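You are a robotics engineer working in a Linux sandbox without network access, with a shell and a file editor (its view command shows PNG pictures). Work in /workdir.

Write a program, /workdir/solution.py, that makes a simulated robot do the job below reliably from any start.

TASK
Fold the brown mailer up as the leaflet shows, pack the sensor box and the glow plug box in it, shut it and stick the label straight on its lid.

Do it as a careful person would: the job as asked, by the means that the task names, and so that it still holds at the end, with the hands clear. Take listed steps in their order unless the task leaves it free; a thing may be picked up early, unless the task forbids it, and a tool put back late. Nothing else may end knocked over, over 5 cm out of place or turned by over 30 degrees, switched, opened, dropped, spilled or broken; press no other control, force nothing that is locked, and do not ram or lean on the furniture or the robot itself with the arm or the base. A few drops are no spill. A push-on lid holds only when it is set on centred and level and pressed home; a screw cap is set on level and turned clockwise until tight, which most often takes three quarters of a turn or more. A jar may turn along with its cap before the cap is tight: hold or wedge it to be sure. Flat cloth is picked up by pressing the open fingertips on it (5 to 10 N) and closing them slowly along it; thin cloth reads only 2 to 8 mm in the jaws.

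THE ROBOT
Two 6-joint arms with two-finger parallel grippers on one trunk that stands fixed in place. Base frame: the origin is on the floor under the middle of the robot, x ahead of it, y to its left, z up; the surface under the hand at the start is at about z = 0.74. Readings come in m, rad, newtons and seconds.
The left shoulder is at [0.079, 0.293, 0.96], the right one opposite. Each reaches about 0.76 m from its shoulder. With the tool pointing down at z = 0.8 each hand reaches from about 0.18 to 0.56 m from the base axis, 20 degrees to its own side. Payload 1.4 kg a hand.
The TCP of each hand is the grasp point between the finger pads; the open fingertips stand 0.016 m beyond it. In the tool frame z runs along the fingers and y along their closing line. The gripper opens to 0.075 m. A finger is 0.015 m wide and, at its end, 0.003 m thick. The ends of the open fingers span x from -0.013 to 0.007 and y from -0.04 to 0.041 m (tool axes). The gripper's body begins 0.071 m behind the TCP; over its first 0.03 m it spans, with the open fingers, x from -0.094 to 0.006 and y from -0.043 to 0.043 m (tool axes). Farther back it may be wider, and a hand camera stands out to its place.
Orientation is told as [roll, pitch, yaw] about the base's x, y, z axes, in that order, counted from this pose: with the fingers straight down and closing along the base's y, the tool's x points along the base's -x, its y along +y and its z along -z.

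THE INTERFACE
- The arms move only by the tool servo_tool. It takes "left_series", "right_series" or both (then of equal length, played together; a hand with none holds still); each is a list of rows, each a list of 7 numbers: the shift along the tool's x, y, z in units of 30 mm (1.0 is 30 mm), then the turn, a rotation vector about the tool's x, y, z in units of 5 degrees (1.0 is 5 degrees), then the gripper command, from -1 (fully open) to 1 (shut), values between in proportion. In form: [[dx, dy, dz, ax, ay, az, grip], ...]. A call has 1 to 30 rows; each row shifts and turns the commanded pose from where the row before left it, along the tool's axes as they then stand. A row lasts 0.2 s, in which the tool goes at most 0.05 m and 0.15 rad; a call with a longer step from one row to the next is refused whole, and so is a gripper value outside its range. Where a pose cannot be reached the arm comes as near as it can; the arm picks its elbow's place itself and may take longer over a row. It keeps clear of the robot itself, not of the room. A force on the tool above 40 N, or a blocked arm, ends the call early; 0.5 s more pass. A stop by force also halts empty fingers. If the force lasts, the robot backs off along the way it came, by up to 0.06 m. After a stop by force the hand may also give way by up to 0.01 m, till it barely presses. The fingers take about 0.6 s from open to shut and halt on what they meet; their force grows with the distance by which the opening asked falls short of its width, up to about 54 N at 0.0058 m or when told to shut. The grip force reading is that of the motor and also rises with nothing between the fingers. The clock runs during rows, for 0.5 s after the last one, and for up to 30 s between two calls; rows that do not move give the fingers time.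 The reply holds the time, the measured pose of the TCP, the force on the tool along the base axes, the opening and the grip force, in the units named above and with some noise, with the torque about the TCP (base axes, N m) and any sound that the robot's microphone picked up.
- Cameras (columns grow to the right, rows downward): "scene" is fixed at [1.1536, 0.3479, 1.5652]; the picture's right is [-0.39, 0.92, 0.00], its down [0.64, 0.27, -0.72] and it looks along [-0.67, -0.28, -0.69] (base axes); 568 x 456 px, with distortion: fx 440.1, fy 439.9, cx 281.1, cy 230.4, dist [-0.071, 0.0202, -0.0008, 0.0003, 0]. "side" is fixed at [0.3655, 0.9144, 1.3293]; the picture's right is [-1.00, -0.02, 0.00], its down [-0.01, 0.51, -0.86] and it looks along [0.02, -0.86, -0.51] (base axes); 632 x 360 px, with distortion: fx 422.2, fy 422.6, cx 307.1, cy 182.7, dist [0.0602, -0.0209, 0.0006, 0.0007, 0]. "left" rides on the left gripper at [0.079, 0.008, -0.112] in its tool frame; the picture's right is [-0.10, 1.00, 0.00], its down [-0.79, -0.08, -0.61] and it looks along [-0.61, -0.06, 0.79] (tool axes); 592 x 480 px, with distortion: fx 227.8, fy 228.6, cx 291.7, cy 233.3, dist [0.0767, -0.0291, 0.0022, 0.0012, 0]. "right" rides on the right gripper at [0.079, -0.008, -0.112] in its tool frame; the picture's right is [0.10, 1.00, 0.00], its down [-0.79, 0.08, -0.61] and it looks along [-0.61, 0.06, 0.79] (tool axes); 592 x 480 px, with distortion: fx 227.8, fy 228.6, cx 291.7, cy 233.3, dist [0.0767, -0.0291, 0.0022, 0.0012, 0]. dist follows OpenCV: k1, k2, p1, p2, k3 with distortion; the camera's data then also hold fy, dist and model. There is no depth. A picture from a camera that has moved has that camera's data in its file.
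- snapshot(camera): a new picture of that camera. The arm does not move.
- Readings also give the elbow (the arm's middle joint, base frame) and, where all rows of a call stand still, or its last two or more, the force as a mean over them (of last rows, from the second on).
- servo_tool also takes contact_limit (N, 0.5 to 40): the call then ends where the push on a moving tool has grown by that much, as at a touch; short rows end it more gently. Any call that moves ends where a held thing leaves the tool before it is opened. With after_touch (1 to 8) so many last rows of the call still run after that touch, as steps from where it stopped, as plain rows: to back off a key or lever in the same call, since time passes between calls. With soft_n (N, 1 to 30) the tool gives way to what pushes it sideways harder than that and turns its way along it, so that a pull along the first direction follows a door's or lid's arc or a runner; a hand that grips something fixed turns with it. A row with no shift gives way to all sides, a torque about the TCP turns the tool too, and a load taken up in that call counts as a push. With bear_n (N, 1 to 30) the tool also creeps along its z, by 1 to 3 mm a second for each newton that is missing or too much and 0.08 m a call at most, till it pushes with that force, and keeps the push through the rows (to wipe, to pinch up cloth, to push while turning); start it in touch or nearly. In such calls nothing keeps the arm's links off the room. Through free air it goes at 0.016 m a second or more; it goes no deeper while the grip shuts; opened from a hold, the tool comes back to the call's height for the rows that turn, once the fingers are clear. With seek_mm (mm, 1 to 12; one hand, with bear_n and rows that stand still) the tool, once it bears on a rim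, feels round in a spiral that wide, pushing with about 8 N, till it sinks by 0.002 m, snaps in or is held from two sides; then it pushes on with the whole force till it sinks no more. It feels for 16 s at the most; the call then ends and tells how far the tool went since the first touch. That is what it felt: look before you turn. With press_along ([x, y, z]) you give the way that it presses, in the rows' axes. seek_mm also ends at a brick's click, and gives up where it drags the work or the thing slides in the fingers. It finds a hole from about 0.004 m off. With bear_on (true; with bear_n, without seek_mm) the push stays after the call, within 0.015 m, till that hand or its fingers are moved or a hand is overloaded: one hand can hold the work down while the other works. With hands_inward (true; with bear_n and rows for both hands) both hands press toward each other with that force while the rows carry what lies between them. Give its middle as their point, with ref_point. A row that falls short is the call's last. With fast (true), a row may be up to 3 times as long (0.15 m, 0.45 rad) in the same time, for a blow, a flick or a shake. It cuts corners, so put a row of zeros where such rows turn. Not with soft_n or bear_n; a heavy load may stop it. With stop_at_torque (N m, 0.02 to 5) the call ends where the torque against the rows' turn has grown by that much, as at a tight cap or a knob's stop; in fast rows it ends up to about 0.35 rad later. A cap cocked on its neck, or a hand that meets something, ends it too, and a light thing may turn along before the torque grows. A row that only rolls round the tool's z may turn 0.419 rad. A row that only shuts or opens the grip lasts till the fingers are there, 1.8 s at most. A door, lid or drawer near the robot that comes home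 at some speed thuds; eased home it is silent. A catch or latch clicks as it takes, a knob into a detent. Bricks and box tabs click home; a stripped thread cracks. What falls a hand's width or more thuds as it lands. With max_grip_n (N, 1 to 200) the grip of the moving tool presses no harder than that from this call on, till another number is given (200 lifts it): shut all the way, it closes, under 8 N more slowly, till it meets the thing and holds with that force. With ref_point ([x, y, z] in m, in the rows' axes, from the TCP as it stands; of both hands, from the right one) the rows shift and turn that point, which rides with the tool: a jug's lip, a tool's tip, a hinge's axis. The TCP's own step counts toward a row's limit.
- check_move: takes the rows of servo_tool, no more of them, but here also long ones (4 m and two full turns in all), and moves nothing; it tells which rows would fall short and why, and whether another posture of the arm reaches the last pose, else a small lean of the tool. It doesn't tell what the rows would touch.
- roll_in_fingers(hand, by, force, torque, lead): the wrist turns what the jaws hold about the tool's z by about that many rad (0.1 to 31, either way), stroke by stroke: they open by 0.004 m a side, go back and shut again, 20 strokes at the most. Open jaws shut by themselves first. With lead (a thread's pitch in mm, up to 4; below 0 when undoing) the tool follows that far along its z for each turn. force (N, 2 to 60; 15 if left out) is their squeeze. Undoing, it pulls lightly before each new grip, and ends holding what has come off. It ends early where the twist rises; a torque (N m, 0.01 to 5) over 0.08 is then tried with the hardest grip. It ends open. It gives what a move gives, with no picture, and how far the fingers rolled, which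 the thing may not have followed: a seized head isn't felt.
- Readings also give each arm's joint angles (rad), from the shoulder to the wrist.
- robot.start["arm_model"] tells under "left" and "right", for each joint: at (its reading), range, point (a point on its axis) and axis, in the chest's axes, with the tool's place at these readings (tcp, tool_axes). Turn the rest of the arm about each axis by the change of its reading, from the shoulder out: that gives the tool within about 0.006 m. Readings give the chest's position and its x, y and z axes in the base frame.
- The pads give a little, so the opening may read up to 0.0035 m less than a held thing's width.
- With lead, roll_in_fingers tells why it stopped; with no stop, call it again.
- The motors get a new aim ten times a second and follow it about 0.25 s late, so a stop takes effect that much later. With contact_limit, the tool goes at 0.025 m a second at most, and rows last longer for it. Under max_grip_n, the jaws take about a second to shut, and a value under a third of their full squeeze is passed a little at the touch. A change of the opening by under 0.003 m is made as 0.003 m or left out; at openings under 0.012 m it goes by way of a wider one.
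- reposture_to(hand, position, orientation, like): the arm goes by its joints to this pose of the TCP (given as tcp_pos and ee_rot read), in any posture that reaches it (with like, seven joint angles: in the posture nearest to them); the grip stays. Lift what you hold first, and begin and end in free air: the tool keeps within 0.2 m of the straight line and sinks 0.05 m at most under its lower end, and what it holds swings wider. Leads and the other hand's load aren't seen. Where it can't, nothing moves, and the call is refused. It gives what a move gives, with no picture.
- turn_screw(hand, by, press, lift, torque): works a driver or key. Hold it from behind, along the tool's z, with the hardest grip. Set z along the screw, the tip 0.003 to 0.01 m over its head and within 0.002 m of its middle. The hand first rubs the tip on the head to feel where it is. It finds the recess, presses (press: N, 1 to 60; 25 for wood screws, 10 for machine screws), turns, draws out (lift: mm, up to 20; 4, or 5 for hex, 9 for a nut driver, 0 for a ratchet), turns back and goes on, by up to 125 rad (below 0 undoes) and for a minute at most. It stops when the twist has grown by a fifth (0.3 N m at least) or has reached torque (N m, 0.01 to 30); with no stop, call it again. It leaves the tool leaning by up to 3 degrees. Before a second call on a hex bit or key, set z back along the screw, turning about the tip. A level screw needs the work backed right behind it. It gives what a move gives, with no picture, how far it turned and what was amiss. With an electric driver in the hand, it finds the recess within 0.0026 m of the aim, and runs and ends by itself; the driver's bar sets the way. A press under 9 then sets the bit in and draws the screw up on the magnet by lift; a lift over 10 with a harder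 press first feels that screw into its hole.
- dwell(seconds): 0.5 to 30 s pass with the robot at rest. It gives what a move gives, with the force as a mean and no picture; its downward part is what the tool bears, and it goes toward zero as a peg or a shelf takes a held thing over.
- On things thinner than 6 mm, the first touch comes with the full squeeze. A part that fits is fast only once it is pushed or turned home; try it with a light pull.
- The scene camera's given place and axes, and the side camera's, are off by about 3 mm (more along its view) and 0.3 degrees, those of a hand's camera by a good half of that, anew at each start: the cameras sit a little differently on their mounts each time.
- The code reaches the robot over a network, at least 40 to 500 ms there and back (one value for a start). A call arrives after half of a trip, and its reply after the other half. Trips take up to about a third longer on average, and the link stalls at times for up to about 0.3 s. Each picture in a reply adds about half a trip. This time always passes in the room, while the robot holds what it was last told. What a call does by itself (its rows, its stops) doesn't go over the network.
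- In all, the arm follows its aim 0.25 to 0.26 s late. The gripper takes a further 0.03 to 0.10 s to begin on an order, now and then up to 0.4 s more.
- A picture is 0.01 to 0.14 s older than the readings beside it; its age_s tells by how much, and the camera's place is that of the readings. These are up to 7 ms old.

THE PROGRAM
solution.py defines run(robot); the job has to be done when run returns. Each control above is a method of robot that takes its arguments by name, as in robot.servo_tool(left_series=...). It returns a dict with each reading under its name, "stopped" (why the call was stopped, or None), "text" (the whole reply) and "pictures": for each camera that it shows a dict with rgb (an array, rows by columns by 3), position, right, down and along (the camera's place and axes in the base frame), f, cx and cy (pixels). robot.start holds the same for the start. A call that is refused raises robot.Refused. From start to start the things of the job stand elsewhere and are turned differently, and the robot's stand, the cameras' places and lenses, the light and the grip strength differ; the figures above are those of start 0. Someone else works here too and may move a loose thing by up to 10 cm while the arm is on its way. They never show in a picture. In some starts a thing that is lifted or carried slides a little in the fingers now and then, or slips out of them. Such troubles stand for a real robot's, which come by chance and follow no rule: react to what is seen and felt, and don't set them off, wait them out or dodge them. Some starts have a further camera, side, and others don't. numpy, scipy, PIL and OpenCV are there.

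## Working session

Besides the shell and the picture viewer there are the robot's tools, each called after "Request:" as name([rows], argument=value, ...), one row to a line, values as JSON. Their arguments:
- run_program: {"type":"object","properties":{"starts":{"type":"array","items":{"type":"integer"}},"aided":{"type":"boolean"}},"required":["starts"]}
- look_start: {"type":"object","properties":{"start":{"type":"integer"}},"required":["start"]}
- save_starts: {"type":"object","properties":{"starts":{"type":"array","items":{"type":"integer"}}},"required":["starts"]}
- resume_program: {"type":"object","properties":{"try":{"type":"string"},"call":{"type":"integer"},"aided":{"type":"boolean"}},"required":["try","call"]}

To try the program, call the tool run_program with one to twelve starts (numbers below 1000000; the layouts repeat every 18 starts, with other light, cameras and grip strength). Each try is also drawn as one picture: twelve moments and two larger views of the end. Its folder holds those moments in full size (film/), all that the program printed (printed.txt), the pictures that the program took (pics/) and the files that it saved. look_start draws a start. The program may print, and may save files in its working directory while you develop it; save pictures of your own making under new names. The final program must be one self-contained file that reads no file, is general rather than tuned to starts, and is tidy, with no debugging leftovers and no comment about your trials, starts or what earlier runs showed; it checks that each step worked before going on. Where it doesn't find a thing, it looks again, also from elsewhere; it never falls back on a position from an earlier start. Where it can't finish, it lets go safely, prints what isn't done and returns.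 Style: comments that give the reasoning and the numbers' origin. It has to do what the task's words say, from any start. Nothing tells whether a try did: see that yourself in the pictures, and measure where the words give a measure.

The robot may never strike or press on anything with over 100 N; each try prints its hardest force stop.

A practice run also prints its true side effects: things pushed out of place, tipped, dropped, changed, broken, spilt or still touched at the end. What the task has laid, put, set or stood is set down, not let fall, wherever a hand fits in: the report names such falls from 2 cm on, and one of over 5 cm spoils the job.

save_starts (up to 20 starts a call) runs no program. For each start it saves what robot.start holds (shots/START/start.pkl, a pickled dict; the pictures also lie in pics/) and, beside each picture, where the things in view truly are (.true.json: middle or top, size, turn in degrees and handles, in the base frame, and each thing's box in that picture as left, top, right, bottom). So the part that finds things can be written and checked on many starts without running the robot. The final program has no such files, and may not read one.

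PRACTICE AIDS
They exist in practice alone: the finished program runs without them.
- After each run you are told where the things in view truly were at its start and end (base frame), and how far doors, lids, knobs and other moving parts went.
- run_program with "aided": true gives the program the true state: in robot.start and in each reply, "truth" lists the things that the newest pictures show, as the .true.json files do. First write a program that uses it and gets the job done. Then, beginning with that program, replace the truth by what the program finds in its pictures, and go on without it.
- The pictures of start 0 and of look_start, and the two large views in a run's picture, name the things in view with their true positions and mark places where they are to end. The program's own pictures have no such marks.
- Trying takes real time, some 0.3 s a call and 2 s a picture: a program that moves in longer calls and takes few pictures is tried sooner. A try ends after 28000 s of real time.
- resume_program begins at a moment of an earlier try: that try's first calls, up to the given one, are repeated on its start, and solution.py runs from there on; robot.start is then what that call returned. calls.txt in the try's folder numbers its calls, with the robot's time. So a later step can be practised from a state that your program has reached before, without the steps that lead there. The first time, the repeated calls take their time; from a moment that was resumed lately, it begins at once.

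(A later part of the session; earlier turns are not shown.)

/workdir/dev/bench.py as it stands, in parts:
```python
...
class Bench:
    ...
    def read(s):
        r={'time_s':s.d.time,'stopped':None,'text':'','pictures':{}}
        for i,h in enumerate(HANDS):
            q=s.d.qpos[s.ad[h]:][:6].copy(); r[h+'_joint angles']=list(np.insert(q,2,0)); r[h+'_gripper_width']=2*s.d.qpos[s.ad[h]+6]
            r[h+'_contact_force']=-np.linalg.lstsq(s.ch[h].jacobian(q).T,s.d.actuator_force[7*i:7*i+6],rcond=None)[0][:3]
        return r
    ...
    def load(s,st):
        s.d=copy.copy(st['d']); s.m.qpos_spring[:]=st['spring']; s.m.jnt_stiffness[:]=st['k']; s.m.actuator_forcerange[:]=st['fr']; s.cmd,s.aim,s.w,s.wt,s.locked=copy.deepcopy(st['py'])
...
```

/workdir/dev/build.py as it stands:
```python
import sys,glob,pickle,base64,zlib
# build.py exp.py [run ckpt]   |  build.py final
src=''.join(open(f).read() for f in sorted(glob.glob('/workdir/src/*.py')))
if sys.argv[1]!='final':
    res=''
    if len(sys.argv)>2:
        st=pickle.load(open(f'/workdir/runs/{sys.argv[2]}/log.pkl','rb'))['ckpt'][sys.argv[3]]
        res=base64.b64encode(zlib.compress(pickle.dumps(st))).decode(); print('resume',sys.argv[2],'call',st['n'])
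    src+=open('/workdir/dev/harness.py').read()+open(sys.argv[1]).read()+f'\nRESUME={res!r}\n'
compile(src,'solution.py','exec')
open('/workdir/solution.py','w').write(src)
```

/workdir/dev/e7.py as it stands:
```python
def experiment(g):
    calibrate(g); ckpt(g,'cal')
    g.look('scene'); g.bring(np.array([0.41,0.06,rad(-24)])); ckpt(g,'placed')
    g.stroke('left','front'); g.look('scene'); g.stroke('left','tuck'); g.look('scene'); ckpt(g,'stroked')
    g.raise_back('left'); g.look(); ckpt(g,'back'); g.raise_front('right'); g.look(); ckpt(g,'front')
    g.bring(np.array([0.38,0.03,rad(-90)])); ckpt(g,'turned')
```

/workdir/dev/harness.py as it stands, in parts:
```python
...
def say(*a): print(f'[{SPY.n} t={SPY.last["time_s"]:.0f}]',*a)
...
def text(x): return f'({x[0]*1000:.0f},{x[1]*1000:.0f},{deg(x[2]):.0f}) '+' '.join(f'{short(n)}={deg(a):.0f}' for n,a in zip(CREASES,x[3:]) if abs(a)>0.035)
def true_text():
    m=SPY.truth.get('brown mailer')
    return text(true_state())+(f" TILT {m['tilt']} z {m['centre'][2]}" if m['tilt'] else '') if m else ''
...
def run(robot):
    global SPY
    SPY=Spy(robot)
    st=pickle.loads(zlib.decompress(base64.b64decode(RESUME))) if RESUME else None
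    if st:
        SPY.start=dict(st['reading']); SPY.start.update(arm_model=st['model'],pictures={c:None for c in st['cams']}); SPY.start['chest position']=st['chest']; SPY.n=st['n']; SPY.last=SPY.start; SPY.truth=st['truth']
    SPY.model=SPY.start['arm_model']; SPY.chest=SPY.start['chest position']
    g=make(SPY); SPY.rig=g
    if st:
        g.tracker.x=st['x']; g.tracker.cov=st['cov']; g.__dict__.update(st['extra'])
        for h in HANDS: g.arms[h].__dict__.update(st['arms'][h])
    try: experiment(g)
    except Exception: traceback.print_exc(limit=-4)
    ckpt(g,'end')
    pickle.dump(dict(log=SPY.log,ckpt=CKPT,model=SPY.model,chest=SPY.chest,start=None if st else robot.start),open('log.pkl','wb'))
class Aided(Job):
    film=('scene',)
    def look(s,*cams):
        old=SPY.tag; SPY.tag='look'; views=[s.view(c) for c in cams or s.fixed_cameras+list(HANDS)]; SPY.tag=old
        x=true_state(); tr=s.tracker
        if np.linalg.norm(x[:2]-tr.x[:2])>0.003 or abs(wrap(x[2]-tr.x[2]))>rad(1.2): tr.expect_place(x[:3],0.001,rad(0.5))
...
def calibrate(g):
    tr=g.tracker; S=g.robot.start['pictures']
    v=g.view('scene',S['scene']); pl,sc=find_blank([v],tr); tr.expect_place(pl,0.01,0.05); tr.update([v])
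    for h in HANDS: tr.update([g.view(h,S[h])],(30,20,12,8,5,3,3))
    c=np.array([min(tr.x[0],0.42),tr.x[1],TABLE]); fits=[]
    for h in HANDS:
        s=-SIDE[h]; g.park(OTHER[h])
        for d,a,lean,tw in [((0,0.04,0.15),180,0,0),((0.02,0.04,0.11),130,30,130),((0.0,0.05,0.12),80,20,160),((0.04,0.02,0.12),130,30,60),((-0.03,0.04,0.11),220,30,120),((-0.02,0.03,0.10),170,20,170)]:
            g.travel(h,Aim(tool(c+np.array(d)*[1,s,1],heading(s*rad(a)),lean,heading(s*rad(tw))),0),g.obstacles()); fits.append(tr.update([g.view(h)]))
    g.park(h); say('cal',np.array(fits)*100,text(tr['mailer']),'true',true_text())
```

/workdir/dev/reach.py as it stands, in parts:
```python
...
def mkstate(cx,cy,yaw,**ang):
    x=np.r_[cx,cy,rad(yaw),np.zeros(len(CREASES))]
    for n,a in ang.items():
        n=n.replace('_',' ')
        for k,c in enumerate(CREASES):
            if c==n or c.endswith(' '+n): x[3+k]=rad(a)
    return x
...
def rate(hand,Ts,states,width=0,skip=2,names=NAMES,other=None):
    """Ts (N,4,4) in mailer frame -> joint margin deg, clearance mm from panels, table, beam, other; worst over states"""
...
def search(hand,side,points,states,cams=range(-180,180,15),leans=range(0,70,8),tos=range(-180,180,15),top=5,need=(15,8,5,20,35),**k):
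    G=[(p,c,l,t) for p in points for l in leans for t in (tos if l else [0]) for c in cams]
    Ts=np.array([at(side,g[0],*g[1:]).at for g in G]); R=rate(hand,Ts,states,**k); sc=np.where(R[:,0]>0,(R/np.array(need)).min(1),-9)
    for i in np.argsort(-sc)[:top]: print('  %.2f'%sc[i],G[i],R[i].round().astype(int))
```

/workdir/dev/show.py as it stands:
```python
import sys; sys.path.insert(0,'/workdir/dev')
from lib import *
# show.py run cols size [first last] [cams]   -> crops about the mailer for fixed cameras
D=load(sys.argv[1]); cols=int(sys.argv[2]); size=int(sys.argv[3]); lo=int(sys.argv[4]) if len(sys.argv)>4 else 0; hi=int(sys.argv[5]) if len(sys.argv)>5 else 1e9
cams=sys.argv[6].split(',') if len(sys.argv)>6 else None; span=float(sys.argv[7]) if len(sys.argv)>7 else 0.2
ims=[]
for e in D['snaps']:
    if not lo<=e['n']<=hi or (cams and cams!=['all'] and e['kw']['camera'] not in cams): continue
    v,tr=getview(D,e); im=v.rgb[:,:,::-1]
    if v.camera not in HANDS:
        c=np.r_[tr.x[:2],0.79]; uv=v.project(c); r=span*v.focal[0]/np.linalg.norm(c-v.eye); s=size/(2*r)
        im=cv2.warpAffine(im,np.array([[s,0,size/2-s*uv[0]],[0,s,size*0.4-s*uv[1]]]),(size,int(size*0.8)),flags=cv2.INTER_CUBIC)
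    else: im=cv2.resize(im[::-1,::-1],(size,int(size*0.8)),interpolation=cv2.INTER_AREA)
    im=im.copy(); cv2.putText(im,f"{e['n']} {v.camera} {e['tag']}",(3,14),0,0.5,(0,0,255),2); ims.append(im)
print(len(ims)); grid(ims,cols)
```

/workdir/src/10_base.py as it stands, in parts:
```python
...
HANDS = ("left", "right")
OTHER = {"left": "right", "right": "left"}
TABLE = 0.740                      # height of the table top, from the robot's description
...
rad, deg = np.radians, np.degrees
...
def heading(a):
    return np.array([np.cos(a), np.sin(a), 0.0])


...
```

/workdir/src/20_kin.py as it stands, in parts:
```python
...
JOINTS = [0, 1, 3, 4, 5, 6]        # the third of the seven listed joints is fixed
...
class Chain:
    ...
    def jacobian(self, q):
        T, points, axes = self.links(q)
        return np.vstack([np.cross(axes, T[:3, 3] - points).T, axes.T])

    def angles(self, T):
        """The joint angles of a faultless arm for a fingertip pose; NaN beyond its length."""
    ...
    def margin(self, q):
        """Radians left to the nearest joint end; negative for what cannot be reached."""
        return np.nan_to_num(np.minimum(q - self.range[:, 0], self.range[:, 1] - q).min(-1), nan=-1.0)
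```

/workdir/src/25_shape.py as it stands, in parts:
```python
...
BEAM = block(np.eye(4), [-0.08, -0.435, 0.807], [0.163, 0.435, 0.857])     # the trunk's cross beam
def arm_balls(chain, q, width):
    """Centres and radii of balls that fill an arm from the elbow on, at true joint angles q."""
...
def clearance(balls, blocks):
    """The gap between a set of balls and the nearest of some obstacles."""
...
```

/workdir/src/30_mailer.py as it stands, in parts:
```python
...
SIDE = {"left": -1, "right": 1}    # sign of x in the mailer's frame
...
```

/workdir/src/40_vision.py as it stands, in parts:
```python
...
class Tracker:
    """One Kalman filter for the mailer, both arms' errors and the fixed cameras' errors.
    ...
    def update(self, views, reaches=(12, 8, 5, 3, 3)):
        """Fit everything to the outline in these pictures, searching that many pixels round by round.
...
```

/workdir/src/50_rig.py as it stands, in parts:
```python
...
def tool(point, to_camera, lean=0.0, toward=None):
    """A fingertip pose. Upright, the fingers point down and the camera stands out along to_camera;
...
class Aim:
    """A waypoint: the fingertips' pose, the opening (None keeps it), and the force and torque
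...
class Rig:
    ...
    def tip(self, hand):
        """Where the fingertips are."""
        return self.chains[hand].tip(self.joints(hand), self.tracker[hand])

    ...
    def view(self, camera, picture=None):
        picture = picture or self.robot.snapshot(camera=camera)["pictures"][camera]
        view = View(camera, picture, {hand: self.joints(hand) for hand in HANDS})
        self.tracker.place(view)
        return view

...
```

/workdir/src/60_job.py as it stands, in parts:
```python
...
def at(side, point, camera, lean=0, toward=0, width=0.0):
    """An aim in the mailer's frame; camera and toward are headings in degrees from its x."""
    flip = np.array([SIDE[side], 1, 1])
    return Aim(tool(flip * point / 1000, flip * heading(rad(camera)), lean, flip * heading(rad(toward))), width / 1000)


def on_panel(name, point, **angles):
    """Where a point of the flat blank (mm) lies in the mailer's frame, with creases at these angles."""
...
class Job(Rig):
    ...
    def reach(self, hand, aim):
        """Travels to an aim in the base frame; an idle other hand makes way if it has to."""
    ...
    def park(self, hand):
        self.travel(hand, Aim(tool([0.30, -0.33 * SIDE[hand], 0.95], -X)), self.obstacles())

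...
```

Request:
run_program(starts=[1], aided=true)

```text
start 1: the program ran to its end; ended at 21 s after 14 calls; force stops 0; side effects: none; picture: runs/023_start1/film.png
truly, at the start (base frame, m): brown mailer middle [0.471, 0.086, 0.741], turned -44.0 degrees; sensor box middle [0.391, 0.435, 0.75], turned 142.0 degrees; brown mailer inside top [0.473, 0.089, 0.743], turned -44.0 degrees; glow plug box middle [0.525, 0.424, 0.749], turned 44.0 degrees; label middle [0.477, -0.326, 0.815], turned -94.0 degrees; brown mailer front wall middle [0.41, 0.024, 0.741], turned to 0.0 degrees (shut 90.0, open 0.0); brown mailer left front ear middle [0.329, 0.103, 0.741], turned to -0.0 degrees (shut 90.0, open 0.0); brown mailer left inner wall middle [0.326, 0.225, 0.741], turned to 0.0 degrees (shut 90.0, open 0.0); brown mailer left wall top middle [0.353, 0.2, 0.741], turned to 0.0 degrees (shut 90.0, open 0.0); brown mailer left outer wall middle [0.379, 0.174, 0.741], turned to -0.0 degrees (shut 90.0, open 0.0); brown mailer left back ear middle [0.448, 0.227, 0.741], turned to 0.0 degrees (shut 90.0, open 0.0); brown mailer right front ear middle [0.493, -0.055, 0.741], turned to -0.0 degrees (shut 90.0, open 0.0); brown mailer left lid wing middle [0.514, 0.285, 0.741], turned to 0.0 degrees (shut 90.0, open 0.0); brown mailer back wall middle [0.531, 0.149, 0.741], turned to -0.0 degrees (shut 90.0, open 0.0); brown mailer right outer wall middle [0.562, -0.002, 0.741], turned to -0.0 degrees (shut 90.0, open 0.0); brown mailer right wall top middle [0.589, -0.027, 0.741], turned to 0.0 degrees (shut 90.0, open 0.0)
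truly, at the end (base frame, m): brown mailer middle [0.471, 0.086, 0.741], turned -44.0 degrees; sensor box middle [0.391, 0.435, 0.75], turned 142.0 degrees; brown mailer inside top [0.473, 0.089, 0.743], turned -44.0 degrees; glow plug box middle [0.525, 0.424, 0.749], turned 44.0 degrees; label middle [0.477, -0.326, 0.815], turned -94.0 degrees; brown mailer left inner wall middle [0.326, 0.225, 0.741], turned to 0.0 degrees (shut 90.0, open 0.0); brown mailer left wall top middle [0.353, 0.2, 0.741], turned to 0.0 degrees (shut 90.0, open 0.0); brown mailer left outer wall middle [0.379, 0.174, 0.741], turned to -0.0 degrees (shut 90.0, open 0.0); brown mailer left back ear middle [0.448, 0.227, 0.741], turned to 0.0 degrees (shut 90.0, open 0.0); label feeder middle [0.52, -0.329, 0.777], turned -94.0 degrees; brown mailer left lid wing middle [0.514, 0.285, 0.741], turned to 0.0 degrees (shut 90.0, open 0.0); brown mailer left front ear middle [0.329, 0.103, 0.741], turned to -0.0 degrees (shut 90.0, open 0.0); brown mailer back wall middle [0.531, 0.149, 0.741], turned to -0.0 degrees (shut 90.0, open 0.0); brown mailer lid middle [0.591, 0.211, 0.741], turned to -0.0 degrees (shut 90.0, open 0.0); brown mailer front wall middle [0.41, 0.024, 0.741], turned to 0.0 degrees (shut 90.0, open 0.0); brown mailer right front ear middle [0.493, -0.055, 0.741], turned to -0.0 degrees (shut 90.0, open 0.0)
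truly, parts that move: brown mailer front wall turns from 90 (shut) to 0 (open) degrees: 0 at the start, 0 to 0 on the way, 0 at the end; brown mailer left front ear turns from 90 (shut) to 0 (open) degrees: -0 at the start, -0 to -0 on the way, -0 at the end; brown mailer left inner wall turns from 90 (shut) to 0 (open) degrees: 0 at the start, 0 to 0 on the way, 0 at the end; brown mailer left wall top turns from 90 (shut) to 0 (open) degrees: 0 at the start, 0 to 0 on the way, 0 at the end; brown mailer left outer wall turns from 90 (shut) to 0 (open) degrees: -0 at the start, -0 to -0 on the way, -0 at the end; brown mailer left back ear turns from 90 (shut) to 0 (open) degrees: 0 at the start, 0 to 0 on the way, 0 at the end; brown mailer right front ear turns from 90 (shut) to 0 (open) degrees: -0 at the start, -0 to -0 on the way, -0 at the end; brown mailer left lid wing turns from 90 (shut) to 0 (open) degrees: 0 at the start, 0 to 0 on the way, 0 at the end
Traceback (most recent call last):
  File "solution.py", line 1172, in run
    try: experiment(g)
         ~~~~~~~~~~^^^
  File "solution.py", line 1207, in experiment
    calibrate(g); ckpt(g,'cal')
    ~~~~~~~~~^^^
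  File "solution.py", line 1204, in calibrate
    g.travel(h,Aim(tool(c+np.array(d)*[1,s,1],heading(s*rad(a)),lean,heading(s*rad(tw))),0),g.obstacles()); fits.append(tr.update([g.view(h)]))
    ~~~~~~~~^^^^^^^^^^^^^^^^^^^^^^^^^^^^^^^^^^^^^^^^^^^^^^^^^^^^^^^^^^^^^^^^^^^^^^^^^^^^^^^^^^^^^^^^^^^^^^
  File "solution.py", line 858, in travel
    raise Failed(f"the {hand} hand cannot reach where it has to go")
<run_path>.Failed: the right hand cannot reach where it has to go
== ckpt end call 14 t=21
```

```bash
cd /workdir; python3 - <<'EOF'
s=open('dev/harness.py').read()
a=s.index("    c=np.array([min(tr.x[0],0.42)"); 
s=s[:a]+'''    fits=[]
    for h in HANDS:
        s=-SIDE[h]; g.park(OTHER[h])
        for d,a,lean,tw in [((0,0.04,0.15),180,0,0),((0.02,0.04,0.11),130,35,130),((0.0,0.07,0.12),80,20,160),((0.04,0.08,0.11),160,45,75),((-0.03,0.04,0.11),220,35,120),((0.0,0.12,0.10),170,25,-110)]:
            for t in np.linspace(0,1,8):
                c=np.r_[tr.x[:2]*(1-t)+t*np.array([0.36,s*0.12]),TABLE]; T=tool(c+np.array(d)*[1,s,1],heading(s*rad(a)),lean,heading(s*rad(tw))); q=g.chains[h].angles(T)
                if g.chains[h].margin(q)>0.2 and clearance(arm_balls(g.chains[h],q,0),[BEAM])>0.03: break
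            g.reach(h,Aim(T,0)); fits.append(tr.update([g.view(h)]))
    g.park(h); say('cal',np.array(fits)*100,text(tr['mailer']),'true',true_text())
'''
open('dev/harness.py','w').write(s)
EOF
python3 dev/build.py dev/e7.py
```

```text
(no output)
```

Request:
run_program(starts=[1], aided=true)

```text
start 1: the program ran to its end; ended at 223 s after 204 calls; force stops 0; side effects: none; picture: runs/024_start1/film.png
truly, at the start (base frame, m): brown mailer middle [0.471, 0.086, 0.741], turned -44.0 degrees; sensor box middle [0.391, 0.435, 0.75], turned 142.0 degrees; brown mailer inside top [0.473, 0.089, 0.743], turned -44.0 degrees; glow plug box middle [0.525, 0.424, 0.749], turned 44.0 degrees; label middle [0.477, -0.326, 0.815], turned -94.0 degrees; brown mailer front wall middle [0.41, 0.024, 0.741], turned to 0.0 degrees (shut 90.0, open 0.0); brown mailer left front ear middle [0.329, 0.103, 0.741], turned to -0.0 degrees (shut 90.0, open 0.0); brown mailer left inner wall middle [0.326, 0.225, 0.741], turned to 0.0 degrees (shut 90.0, open 0.0); brown mailer left wall top middle [0.353, 0.2, 0.741], turned to 0.0 degrees (shut 90.0, open 0.0); brown mailer left outer wall middle [0.379, 0.174, 0.741], turned to -0.0 degrees (shut 90.0, open 0.0); brown mailer left back ear middle [0.448, 0.227, 0.741], turned to 0.0 degrees (shut 90.0, open 0.0); brown mailer right front ear middle [0.493, -0.055, 0.741], turned to -0.0 degrees (shut 90.0, open 0.0); brown mailer left lid wing middle [0.514, 0.285, 0.741], turned to 0.0 degrees (shut 90.0, open 0.0); brown mailer back wall middle [0.531, 0.149, 0.741], turned to -0.0 degrees (shut 90.0, open 0.0); brown mailer right outer wall middle [0.562, -0.002, 0.741], turned to -0.0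 degrees (shut 90.0, open 0.0); brown mailer right wall top middle [0.589, -0.027, 0.741], turned to 0.0 degrees (shut 90.0, open 0.0)
truly, at the end (base frame, m): brown mailer middle [0.388, 0.024, 0.742], turned -88.0 degrees; sensor box middle [0.391, 0.435, 0.75], turned 142.0 degrees; brown mailer inside top [0.392, 0.025, 0.743], turned -88.0 degrees; glow plug box middle [0.536, 0.41, 0.749], turned 46.0 degrees; label middle [0.477, -0.326, 0.815], turned -94.0 degrees; brown mailer left inner wall middle [0.381, 0.224, 0.742], turned to 0.0 degrees (shut 90.0, open 0.0); brown mailer right outer wall middle [0.392, -0.103, 0.741], turned to -0.0 degrees (shut 90.0, open 0.0); brown mailer right front ear middle [0.321, -0.092, 0.769], turned to -1.4 degrees (shut 90.0, open 0.0); brown mailer left wall top middle [0.383, 0.188, 0.742], turned to -0.0 degrees (shut 90.0, open 0.0); brown mailer right wall top middle [0.393, -0.139, 0.742], turned to 0.1 degrees (shut 90.0, open 0.0); brown mailer right back ear middle [0.461, -0.087, 0.769], turned to -1.3 degrees (shut 90.0, open 0.0); brown mailer left outer wall middle [0.384, 0.151, 0.742], turned to 0.0 degrees (shut 90.0, open 0.0); brown mailer right inner wall middle [0.394, -0.176, 0.742], turned to 0.1 degrees (shut 90.0, open 0.0); brown mailer left front ear middle [0.314, 0.136, 0.769], turned to -0.1 degrees (shut 90.0, open 0.0); brown mailer left back ear middle [0.454, 0.14, 0.769], turned to -1.4 degrees (shut 90.0, open 0.0); brown mailer right lid wing middle [0.499, -0.079, 0.848], turned to -1.0 degrees (shut 90.0, open 0.0)
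truly, parts that move: brown mailer front wall turns from 90 (shut) to 0 (open) degrees: 0 at the start, 0 to 134.2 on the way, 60 at the end; brown mailer left front ear turns from 90 (shut) to 0 (open) degrees: -0 at the start, -0.1 to -0 on the way, -0.1 at the end; brown mailer left inner wall turns from 90 (shut) to 0 (open) degrees: 0 at the start, 0 to 0.1 on the way, 0 at the end; brown mailer left wall top turns from 90 (shut) to 0 (open) degrees: 0 at the start, -0.1 to 0 on the way, -0 at the end; brown mailer left outer wall turns from 90 (shut) to 0 (open) degrees: -0 at the start, -0.1 to 0.2 on the way, 0 at the end; brown mailer left back ear turns from 90 (shut) to 0 (open) degrees: 0 at the start, -1.4 to 0 on the way, -1.4 at the end; brown mailer right front ear turns from 90 (shut) to 0 (open) degrees: -0 at the start, -9.6 to -0 on the way, -1.4 at the end; brown mailer left lid wing turns from 90 (shut) to 0 (open) degrees: 0 at the start, 0 to 0.1 on the way, 0.1 at the end
0 | (416,65,-26) front=15 back=17 lid=17 tuck=20
[110 t=138] back  l off[-0.2 -0.6 -0.7] F[-0.2 -0.6 1.3] w0 r off[-3.6 -5.7 -6.8] F[ 0.  0. -25.] w0 | (416,65,-26) front=15 back=47 lid=15 tuck=20
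[116 t=142] back  l off[1.2 1.8 1.3] F[-0.3 -1.1 -0.1] w0 r off[-3.6 -5.7 -6.8] F[ 0.  0. -25.] w0 | (416,65,-26) front=15 back=70 lid=11 tuck=20
[121 t=145] back  l off[0.2 -1.1 0.3] F[-0.8 -1.2 0.5] w0 r off[-3.8 -6. -7.7] F[ 0.  0. -25.] w0 | (416,65,-26) front=15 back=91 lid=7 tuck=20
[126 t=148] back  l off[-1. -2.2 0.6] F[-1.2 -1. -0. ] w0 r off[-3.8 -6. -7.7] F[ 0.  0. -25.] w0 | (416,65,-26) front=15 back=116 lid=6 tuck=20
[131 t=151] back  l off[-1.2 -0.5 2.1] F[0.4 -0.9 -2.8] w0 r off[-3.7 -5.9 -7.6] F[ 0.  0. -25.] w0 | (416,65,-26) front=15 back=135 lid=3 tuck=20
[134 t=156] free  | (415,59,-21) front=15 back=64 lid=4 tuck=19
[138 t=156] look 0.71 (415,59,-21) front=15 back=64 lid=4 tuck=19 err [0.4 0.3] 0.2
== ckpt back call 138 t=156
[149 t=175] at edge  l off[-6.7 -0.4 -4.4] F[ 0.  0. -25.] w0 r off[-0.1 1.6 -0.2] F[-0.1 -2.5 1.8] w0 | (415,59,-21) front=15 back=64 lid=4 tuck=19
[152 t=176] front  l off[-6.7 -0.4 -4.4] F[ 0.  0. -25.] w0 r off[-2.1 -0.3 -0.4] F[-0.5 -2.5 1.4] w0 | (415,59,-21) front=15 back=64 lid=4 tuck=19
[156 t=179] front  l off[-6.7 -0.4 -4.4] F[ 0.  0. -25.] w0 r off[-0.9 -4.9 -3.1] F[-0.3 0.5 1.6] w0 | (415,59,-21) front=40 back=64 lid=4 tuck=19
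[161 t=182] front  l off[-5.2 -1.1 -3.8] F[ 0.  0. -25.] w0 r off[3.2 2.5 3. ] F[-0.2 1.8 2.7] w0 | (415,59,-21) front=90 back=64 lid=4 tuck=19
[169 t=188] front  l off[-5.2 -1.1 -3.8] F[ 0.  0. -25.] w0 r off[1.4 2.5 2.1] F[-1.2 0.7 -0.4] w0 | (415,59,-21) front=134 back=64 lid=4 tuck=19
[172 t=192] free  | (415,59,-21) front=73 back=64 lid=4 tuck=19
[176 t=192] look 0.79 (415,59,-21) front=73 back=64 lid=4 tuck=19 err [ 1.  -0.6] 0.2
== ckpt front call 176 t=192
[180 t=202] dragged  l off[1.7 -6.7 1. ] F[ 4.7 -0.8 -12. ] w0 r off[2.2 -2.1 -0.9] F[-3.8 -2.9 -12. ] w0
[185 t=204] look 0.59 (393,21,-64) front=60 back=62 lid=4 tuck=19 err [ 0.  -0.2] 0.4
[189 t=212] dragged  l off[-4.3 -6.3 0.2] F[-1.1  4.7 -12. ] w0 r off[1.9 1.2 -1.3] F[-2.4 -4.2 -12. ] w0
[194 t=214] look 0.65 (387,21,-78) front=60 back=62 lid=4 tuck=19 err [-0.1 -0.2] 0.2
[199 t=221] dragged  l off[0.7 -7.3 0.9] F[-1.5  7.6 -12. ] w0 r off[3.8 -1.6 -0.2] F[-3.3 -4.7 -12. ] w0
[204 t=223] look 0.65 (388,24,-88) front=60 back=62 lid=4 tuck=19 err [0.1 0.3] -0.1
== ckpt turned call 204 t=223
== ckpt end call 204 t=223
```

```bash
cd /workdir; head -32 runs/024_start1/printed.txt | cut -c1-190; python3 dev/show.py 024_start1 5 300 90 210 scene 0.22
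```

```text
[27 t=41] cal [81.9 95.9 85.  72.9 72.7 75.  79.2 91.4 73.7 78.1 76.3 67.5] (474,90,-44)  true (471,86,-44) 
== ckpt cal call 27 t=41
[28 t=41] look 0.96 (471,86,-44)  err [0.2 0.3] 0.3
[35 t=54] dragged  l off[-0.8 -0. -0.4] F[-3.2 -3.4 -12. ] w0 r off[-3.8 -7.2 -0.6] F[-1.4 -2.4 -12. ] w0
[40 t=56] look 0.88 (420,71,-28)  err [0.3 0.2] 0.1
[45 t=63] dragged  l off[-1.7 1.3 -1.5] F[-3.3 -3.5 -12. ] w0 r off[-3. -7.2 -0.4] F[ 1.5 -4. -12. ] w0
[50 t=65] look 0.88 (415,66,-26)  err [0.4 0.2] 0.1
== ckpt placed call 50 t=65
[57 t=75] down  l off[-1. -0.2 -3.5] F[ 0.  0. -20.] w75 | (415,66,-26) 
[58 t=81] gripped  l off[-0.6 -0.1 -3.4] F[ 0.  0. -20.] w71
[60 t=84] stroked  l off[0.1 2.9 -5.3] F[-0.  3.5 -25. ] w68 | (414,65,-26) front=44
   [61] !! stopped in row 9 (left hand): the held thing left the tool; the commanded pose is now the measured one stopped in row 9 (left hand): the held thing left the tool; the commanded po
[64 t=90] free  | (417,68,-26) front=15
[65 t=90] look 0.91 (417,68,-26) front=15 err [-0.6 -0.4] 0.0
[71 t=96] down  l off[-1.2 2. -3. ] F[ 0.  0. -20.] w75 | (417,68,-26) front=15
[72 t=102] gripped  l off[-0.9 1.2 -2.1] F[ 0.  0. -20.] w69
[74 t=106] stroked  l off[-1.5 -0.7 -6.7] F[ 0.  -3.5 -25. ] w61 | (417,68,-26) front=15 tuck=45
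   [75] !! stopped in row 6 (left hand): the held thing left the tool; the commanded pose is now the measured one stopped in row 6 (left hand): the held thing left the tool; the commanded po
[78 t=110] free  | (416,64,-26) front=15 tuck=19
[79 t=110] look 0.86 (416,64,-26) front=15 tuck=19 err [-0.3  0.3] -0.1
== ckpt stroked call 79 t=110
[89 t=124] at corner  l off[1.9 -3.9 3.4] F[-1.2 1.7 -0.8] w0 r off[-2.8 -6. -7.8] F[ 0.  0. -25.] w0 | (416,65,-26) front=15 tuck=19
[92 t=126] back  l off[3.2 4.1 4.8] F[-0.1 1.5 -2.8] w0 r off[-2.9 -6. -7.7] F[ 0.  0. -25.] w0 | (416,65,-26) front=15 tuck=19
[98 t=130] back  l off[-3.5 4.5 -1.6] F[0.5 0.8 2.9] w0 r off[-3.2 -6. -7.5] F[ 0.  0. -25.] w0 | (416,65,-26) front=15 back=7 lid=7 tuck=22
[103 t=133] back  l off[1.6 3.1 1.3] F[-0.2 -3.1 0.8] w0 r off[-3.5 -6. -7.2] F[ 0.  0. -25.] w0 | (416,65,-26) front=15 back=17 lid=17 tuck=20
[110 t=138] back  l off[-0.2 -0.6 -0.7] F[-0.2 -0.6 1.3] w0 r off[-3.6 -5.7 -6.8] F[ 0.  0. -25.] w0 | (416,65,-26) front=15 back=47 lid=15 tuck=20
[116 t=142] back  l off[1.2 1.8 1.3] F[-0.3 -1.1 -0.1] w0 r off[-3.6 -5.7 -6.8] F[ 0.  0. -25.] w0 | (416,65,-26) front=15 back=70 lid=11 tuck=20
[121 t=145] back  l off[0.2 -1.1 0.3] F[-0.8 -1.2 0.5] w0 r off[-3.8 -6. -7.7] F[ 0.  0. -25.] w0 | (416,65,-26) front=15 back=91 lid=7 tuck=20
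[126 t=148] back  l off[-1. -2.2 0.6] F[-1.2 -1. -0. ] w0 r off[-3.8 -6. -7.7] F[ 0.  0. -25.] w0 | (416,65,-26) front=15 back=116 lid=6 tuck=20
[131 t=151] back  l off[-1.2 -0.5 2.1] F[0.4 -0.9 -2.8] w0 r off[-3.7 -5.9 -7.6] F[ 0.  0. -25.] w0 | (416,65,-26) front=15 back=135 lid=3 tuck=20
[134 t=156] free  | (415,59,-21) front=15 back=64 lid=4 tuck=19
[138 t=156] look 0.71 (415,59,-21) front=15 back=64 lid=4 tuck=19 err [0.4 0.3] 0.2
20
```

View /workdir/tmp/a.png

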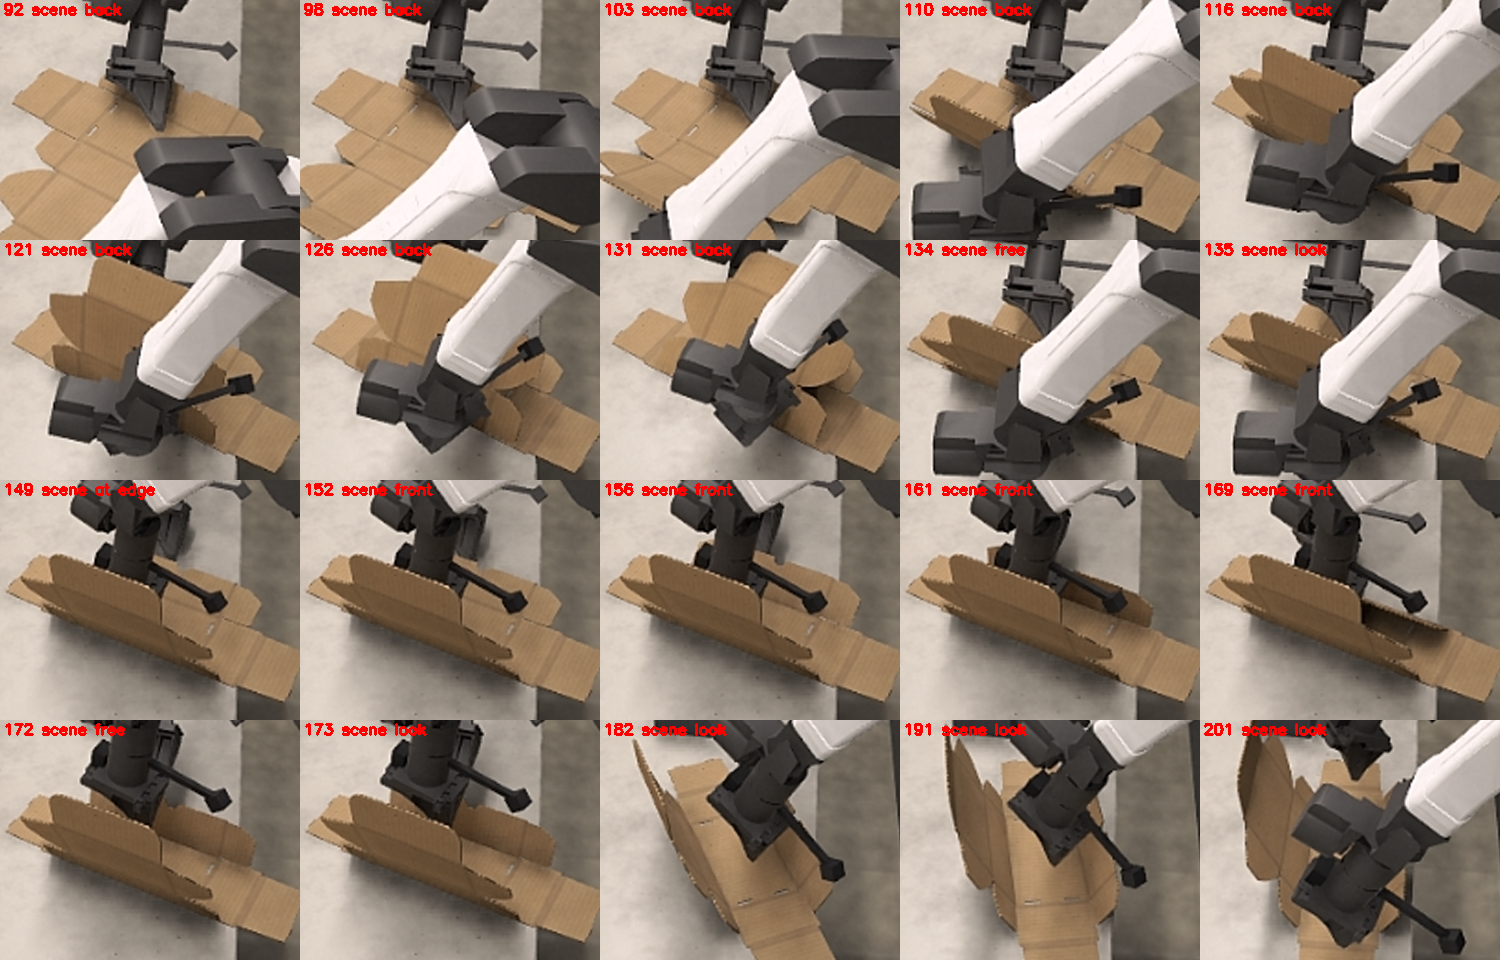

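```bash
cd /workdir; cat > tmp/r1.py <<'EOF'
import sys; sys.path.insert(0,'/workdir/dev')
from reach import *
D=load('024_start1'); ch=D['chains']; tr=Tracker(ch)
for e in D['log']:
    if e['n'] in (57,71,89,126,149,180,189,199):
        tr.x=e['x']; last=[f for f in D['log'] if f['n']<=e['n'] and 'time_s' in f['r'] and f['name']!='snapshot'][-1]
        for h in HANDS:
            if e['push'][h][2]<-10:
                q=np.array(last['r'][h+'_joint angles'])[JOINTS]; J=ch[h].jacobian(q); tau=J.T@e['push'][h]; off=(ch[h].tip(q,tr[h])-ch[h].tip(e['qd'][h],tr[h]))[:3,3]*1000
                print(e['n'],h,'off',off,'tau',tau,'model',(J[:3]@(np.r_[0,tr[h][12:16],0]*tau))*1000,'dz/dflex',J[2]*tau)
print({h:tr[h][12:16]*1000 for h in HANDS})
for a,y in ((70,152),(70,115),(95,120),(118,112),(140,110)):
    S=[mkstate(x,yy,w,front=17,back=a,lid=5,tuck=20) for x,yy,w in ((0.41,0.06,-24),(0.39,0.1,-18),(0.42,0.03,-30))]
    p=tuple(on_panel('lid',(62,y,-3),back=a,lid=5).round()); print(a,y,'now',[rate('left',at('left',p,*o).at[None],S,skip=3).round()[0] for o in ((-65,44,55),(-44,49,48),(-30,48,50))])
    search('left','left',[p],S,cams=range(-90,31,10),leans=range(24,70,6),tos=range(10,100,10),top=2,skip=3)
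EOF
python3 tmp/r1.py
```

```text
57 left off [-0.97  0.29 -3.52] tau [ 0.    7.68  3.49 -0.89  0.28  0.02] model [ 1.55 -0.15 -3.22] dz/dflex [-0.   -2.95 -0.61 -0.04 -0.   -0.  ]
71 left off [-0.19  2.37 -3.02] tau [ 0.    8.29  3.73 -0.91 -0.17 -0.04] model [ 1.06 -0.6  -3.66] dz/dflex [ 0.   -3.43 -0.69 -0.04 -0.   -0.  ]
89 right off [-5.16 -4.15 -7.82] tau [ 0.   11.03  5.63  1.79  3.12 -0.81] model [ -1.1   -6.27 -10.41] dz/dflex [ 0.   -4.86 -1.27 -0.13 -0.39 -0.03]
126 right off [-6.07 -3.72 -7.71] tau [ 0.   11.01  5.61  1.78  3.14 -0.81] model [ -1.03  -6.22 -10.44] dz/dflex [ 0.   -4.85 -1.26 -0.13 -0.39 -0.03]
149 left off [-6.39  2.05 -4.42] tau [ 0.    9.94  5.13 -0.09  0.18 -0.02] model [ 1.08 -0.01 -1.96] dz/dflex [-0.   -3.95 -1.05 -0.   -0.   -0.  ]
180 left off [-0.77 -6.89  0.99] tau [-0.15  3.37  0.68 -0.33  0.21 -0.05] model [ 1.09  0.06 -0.44] dz/dflex [ 0.   -1.23 -0.16  0.02 -0.   -0.  ]
180 right off [ 1.35 -2.71 -0.89] tau [ 0.49  5.44  4.76  1.88 -0.26  0.05] model [-6.14 -3.08 -3.2 ] dz/dflex [ 0.   -2.01 -1.07 -0.11 -0.   -0.  ]
189 left off [-7.57  1.07  0.23] tau [-1.75  3.99  2.08  0.39  0.97 -0.23] model [ 0.92  2.92 -1.06] dz/dflex [ 0.   -1.43 -0.47 -0.02 -0.01 -0.  ]
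189 right off [ 1.92 -1.22 -1.33] tau [ 0.7   4.87  4.48  1.81 -0.41  0.08] model [-6.46 -1.63 -2.84] dz/dflex [ 0.   -1.59 -0.93 -0.11 -0.   -0.  ]
199 left off [-6.94 -2.24  0.9 ] tau [-1.49  2.24 -0.51 -0.9   0.95 -0.22] model [ 2.67  2.52 -0.18] dz/dflex [ 0.   -0.68  0.1   0.05 -0.01 -0.  ]
199 right off [-0.73 -4.01 -0.19] tau [ 1.75  4.99  4.12  1.52 -0.89  0.21] model [-5.93 -1.4  -2.85] dz/dflex [ 0.   -1.77 -0.91 -0.08 -0.   -0.  ]
{'left': array([ 0.81, -0.65, 11.34, 17.26]), 'right': array([ 0.75,  0.79,  9.09, 12.23])}
70 152 now [array([ 44.,   8.,  89., 129., 999.]), array([ 40.,   3., 104.,  83., 999.]), array([ 42.,   0., 108.,  75., 999.])]
  2.34 ((np.float64(62.0), np.float64(89.0), np.float64(93.0)), -90, 54, 70) [ 35  22  53 148 999]
  2.34 ((np.float64(62.0), np.float64(89.0), np.float64(93.0)), -80, 54, 70) [ 35  22  56 151 999]
70 115 now [array([ 43.,   8.,  53., 104., 999.]), array([ 37.,  -1.,  68.,  61., 999.]), array([ 39.,  -5.,  72.,  56., 999.])]
  2.33 ((np.float64(62.0), np.float64(80.0), np.float64(57.0)), -90, 54, 70) [ 35  23  17 145 999]
  2.32 ((np.float64(62.0), np.float64(80.0), np.float64(57.0)), -80, 54, 70) [ 35  23  20 148 999]
95 120 now [array([ 39.,  28.,  64., 104., 999.]), array([ 33.,  25.,  79.,  59., 999.]), array([ 36.,  25.,  83.,  52., 999.])]
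  3.27 ((np.float64(62.0), np.float64(53.0), np.float64(68.0)), -80, 36, 70) [ 49  28  64 140 999]
  3.26 ((np.float64(62.0), np.float64(53.0), np.float64(68.0)), -70, 36, 70) [ 49  28  67 143 999]
118 112 now [array([ 35.,  32.,  51.,  91., 999.]), array([ 30.,  32.,  66.,  46., 999.]), array([ 32.,  31.,  70.,  41., 999.])]
  3.47 ((np.float64(62.0), np.float64(31.0), np.float64(55.0)), -20, 36, 70) [ 52  28  72  82 999]
  3.46 ((np.float64(62.0), np.float64(31.0), np.float64(55.0)), -30, 36, 70) [ 52  29  70  88 999]
140 110 now [array([ 33.,  29.,  38.,  79., 999.]), array([ 28.,  31.,  53.,  36., 999.]), array([ 30.,  32.,  57.,  33., 999.])]
  3.49 ((np.float64(62.0), np.float64(14.0), np.float64(42.0)), -30, 24, 70) [ 52  30  61  83 999]
  3.47 ((np.float64(62.0), np.float64(14.0), np.float64(42.0)), -10, 30, 70) [ 52  30  62  73 999]
```

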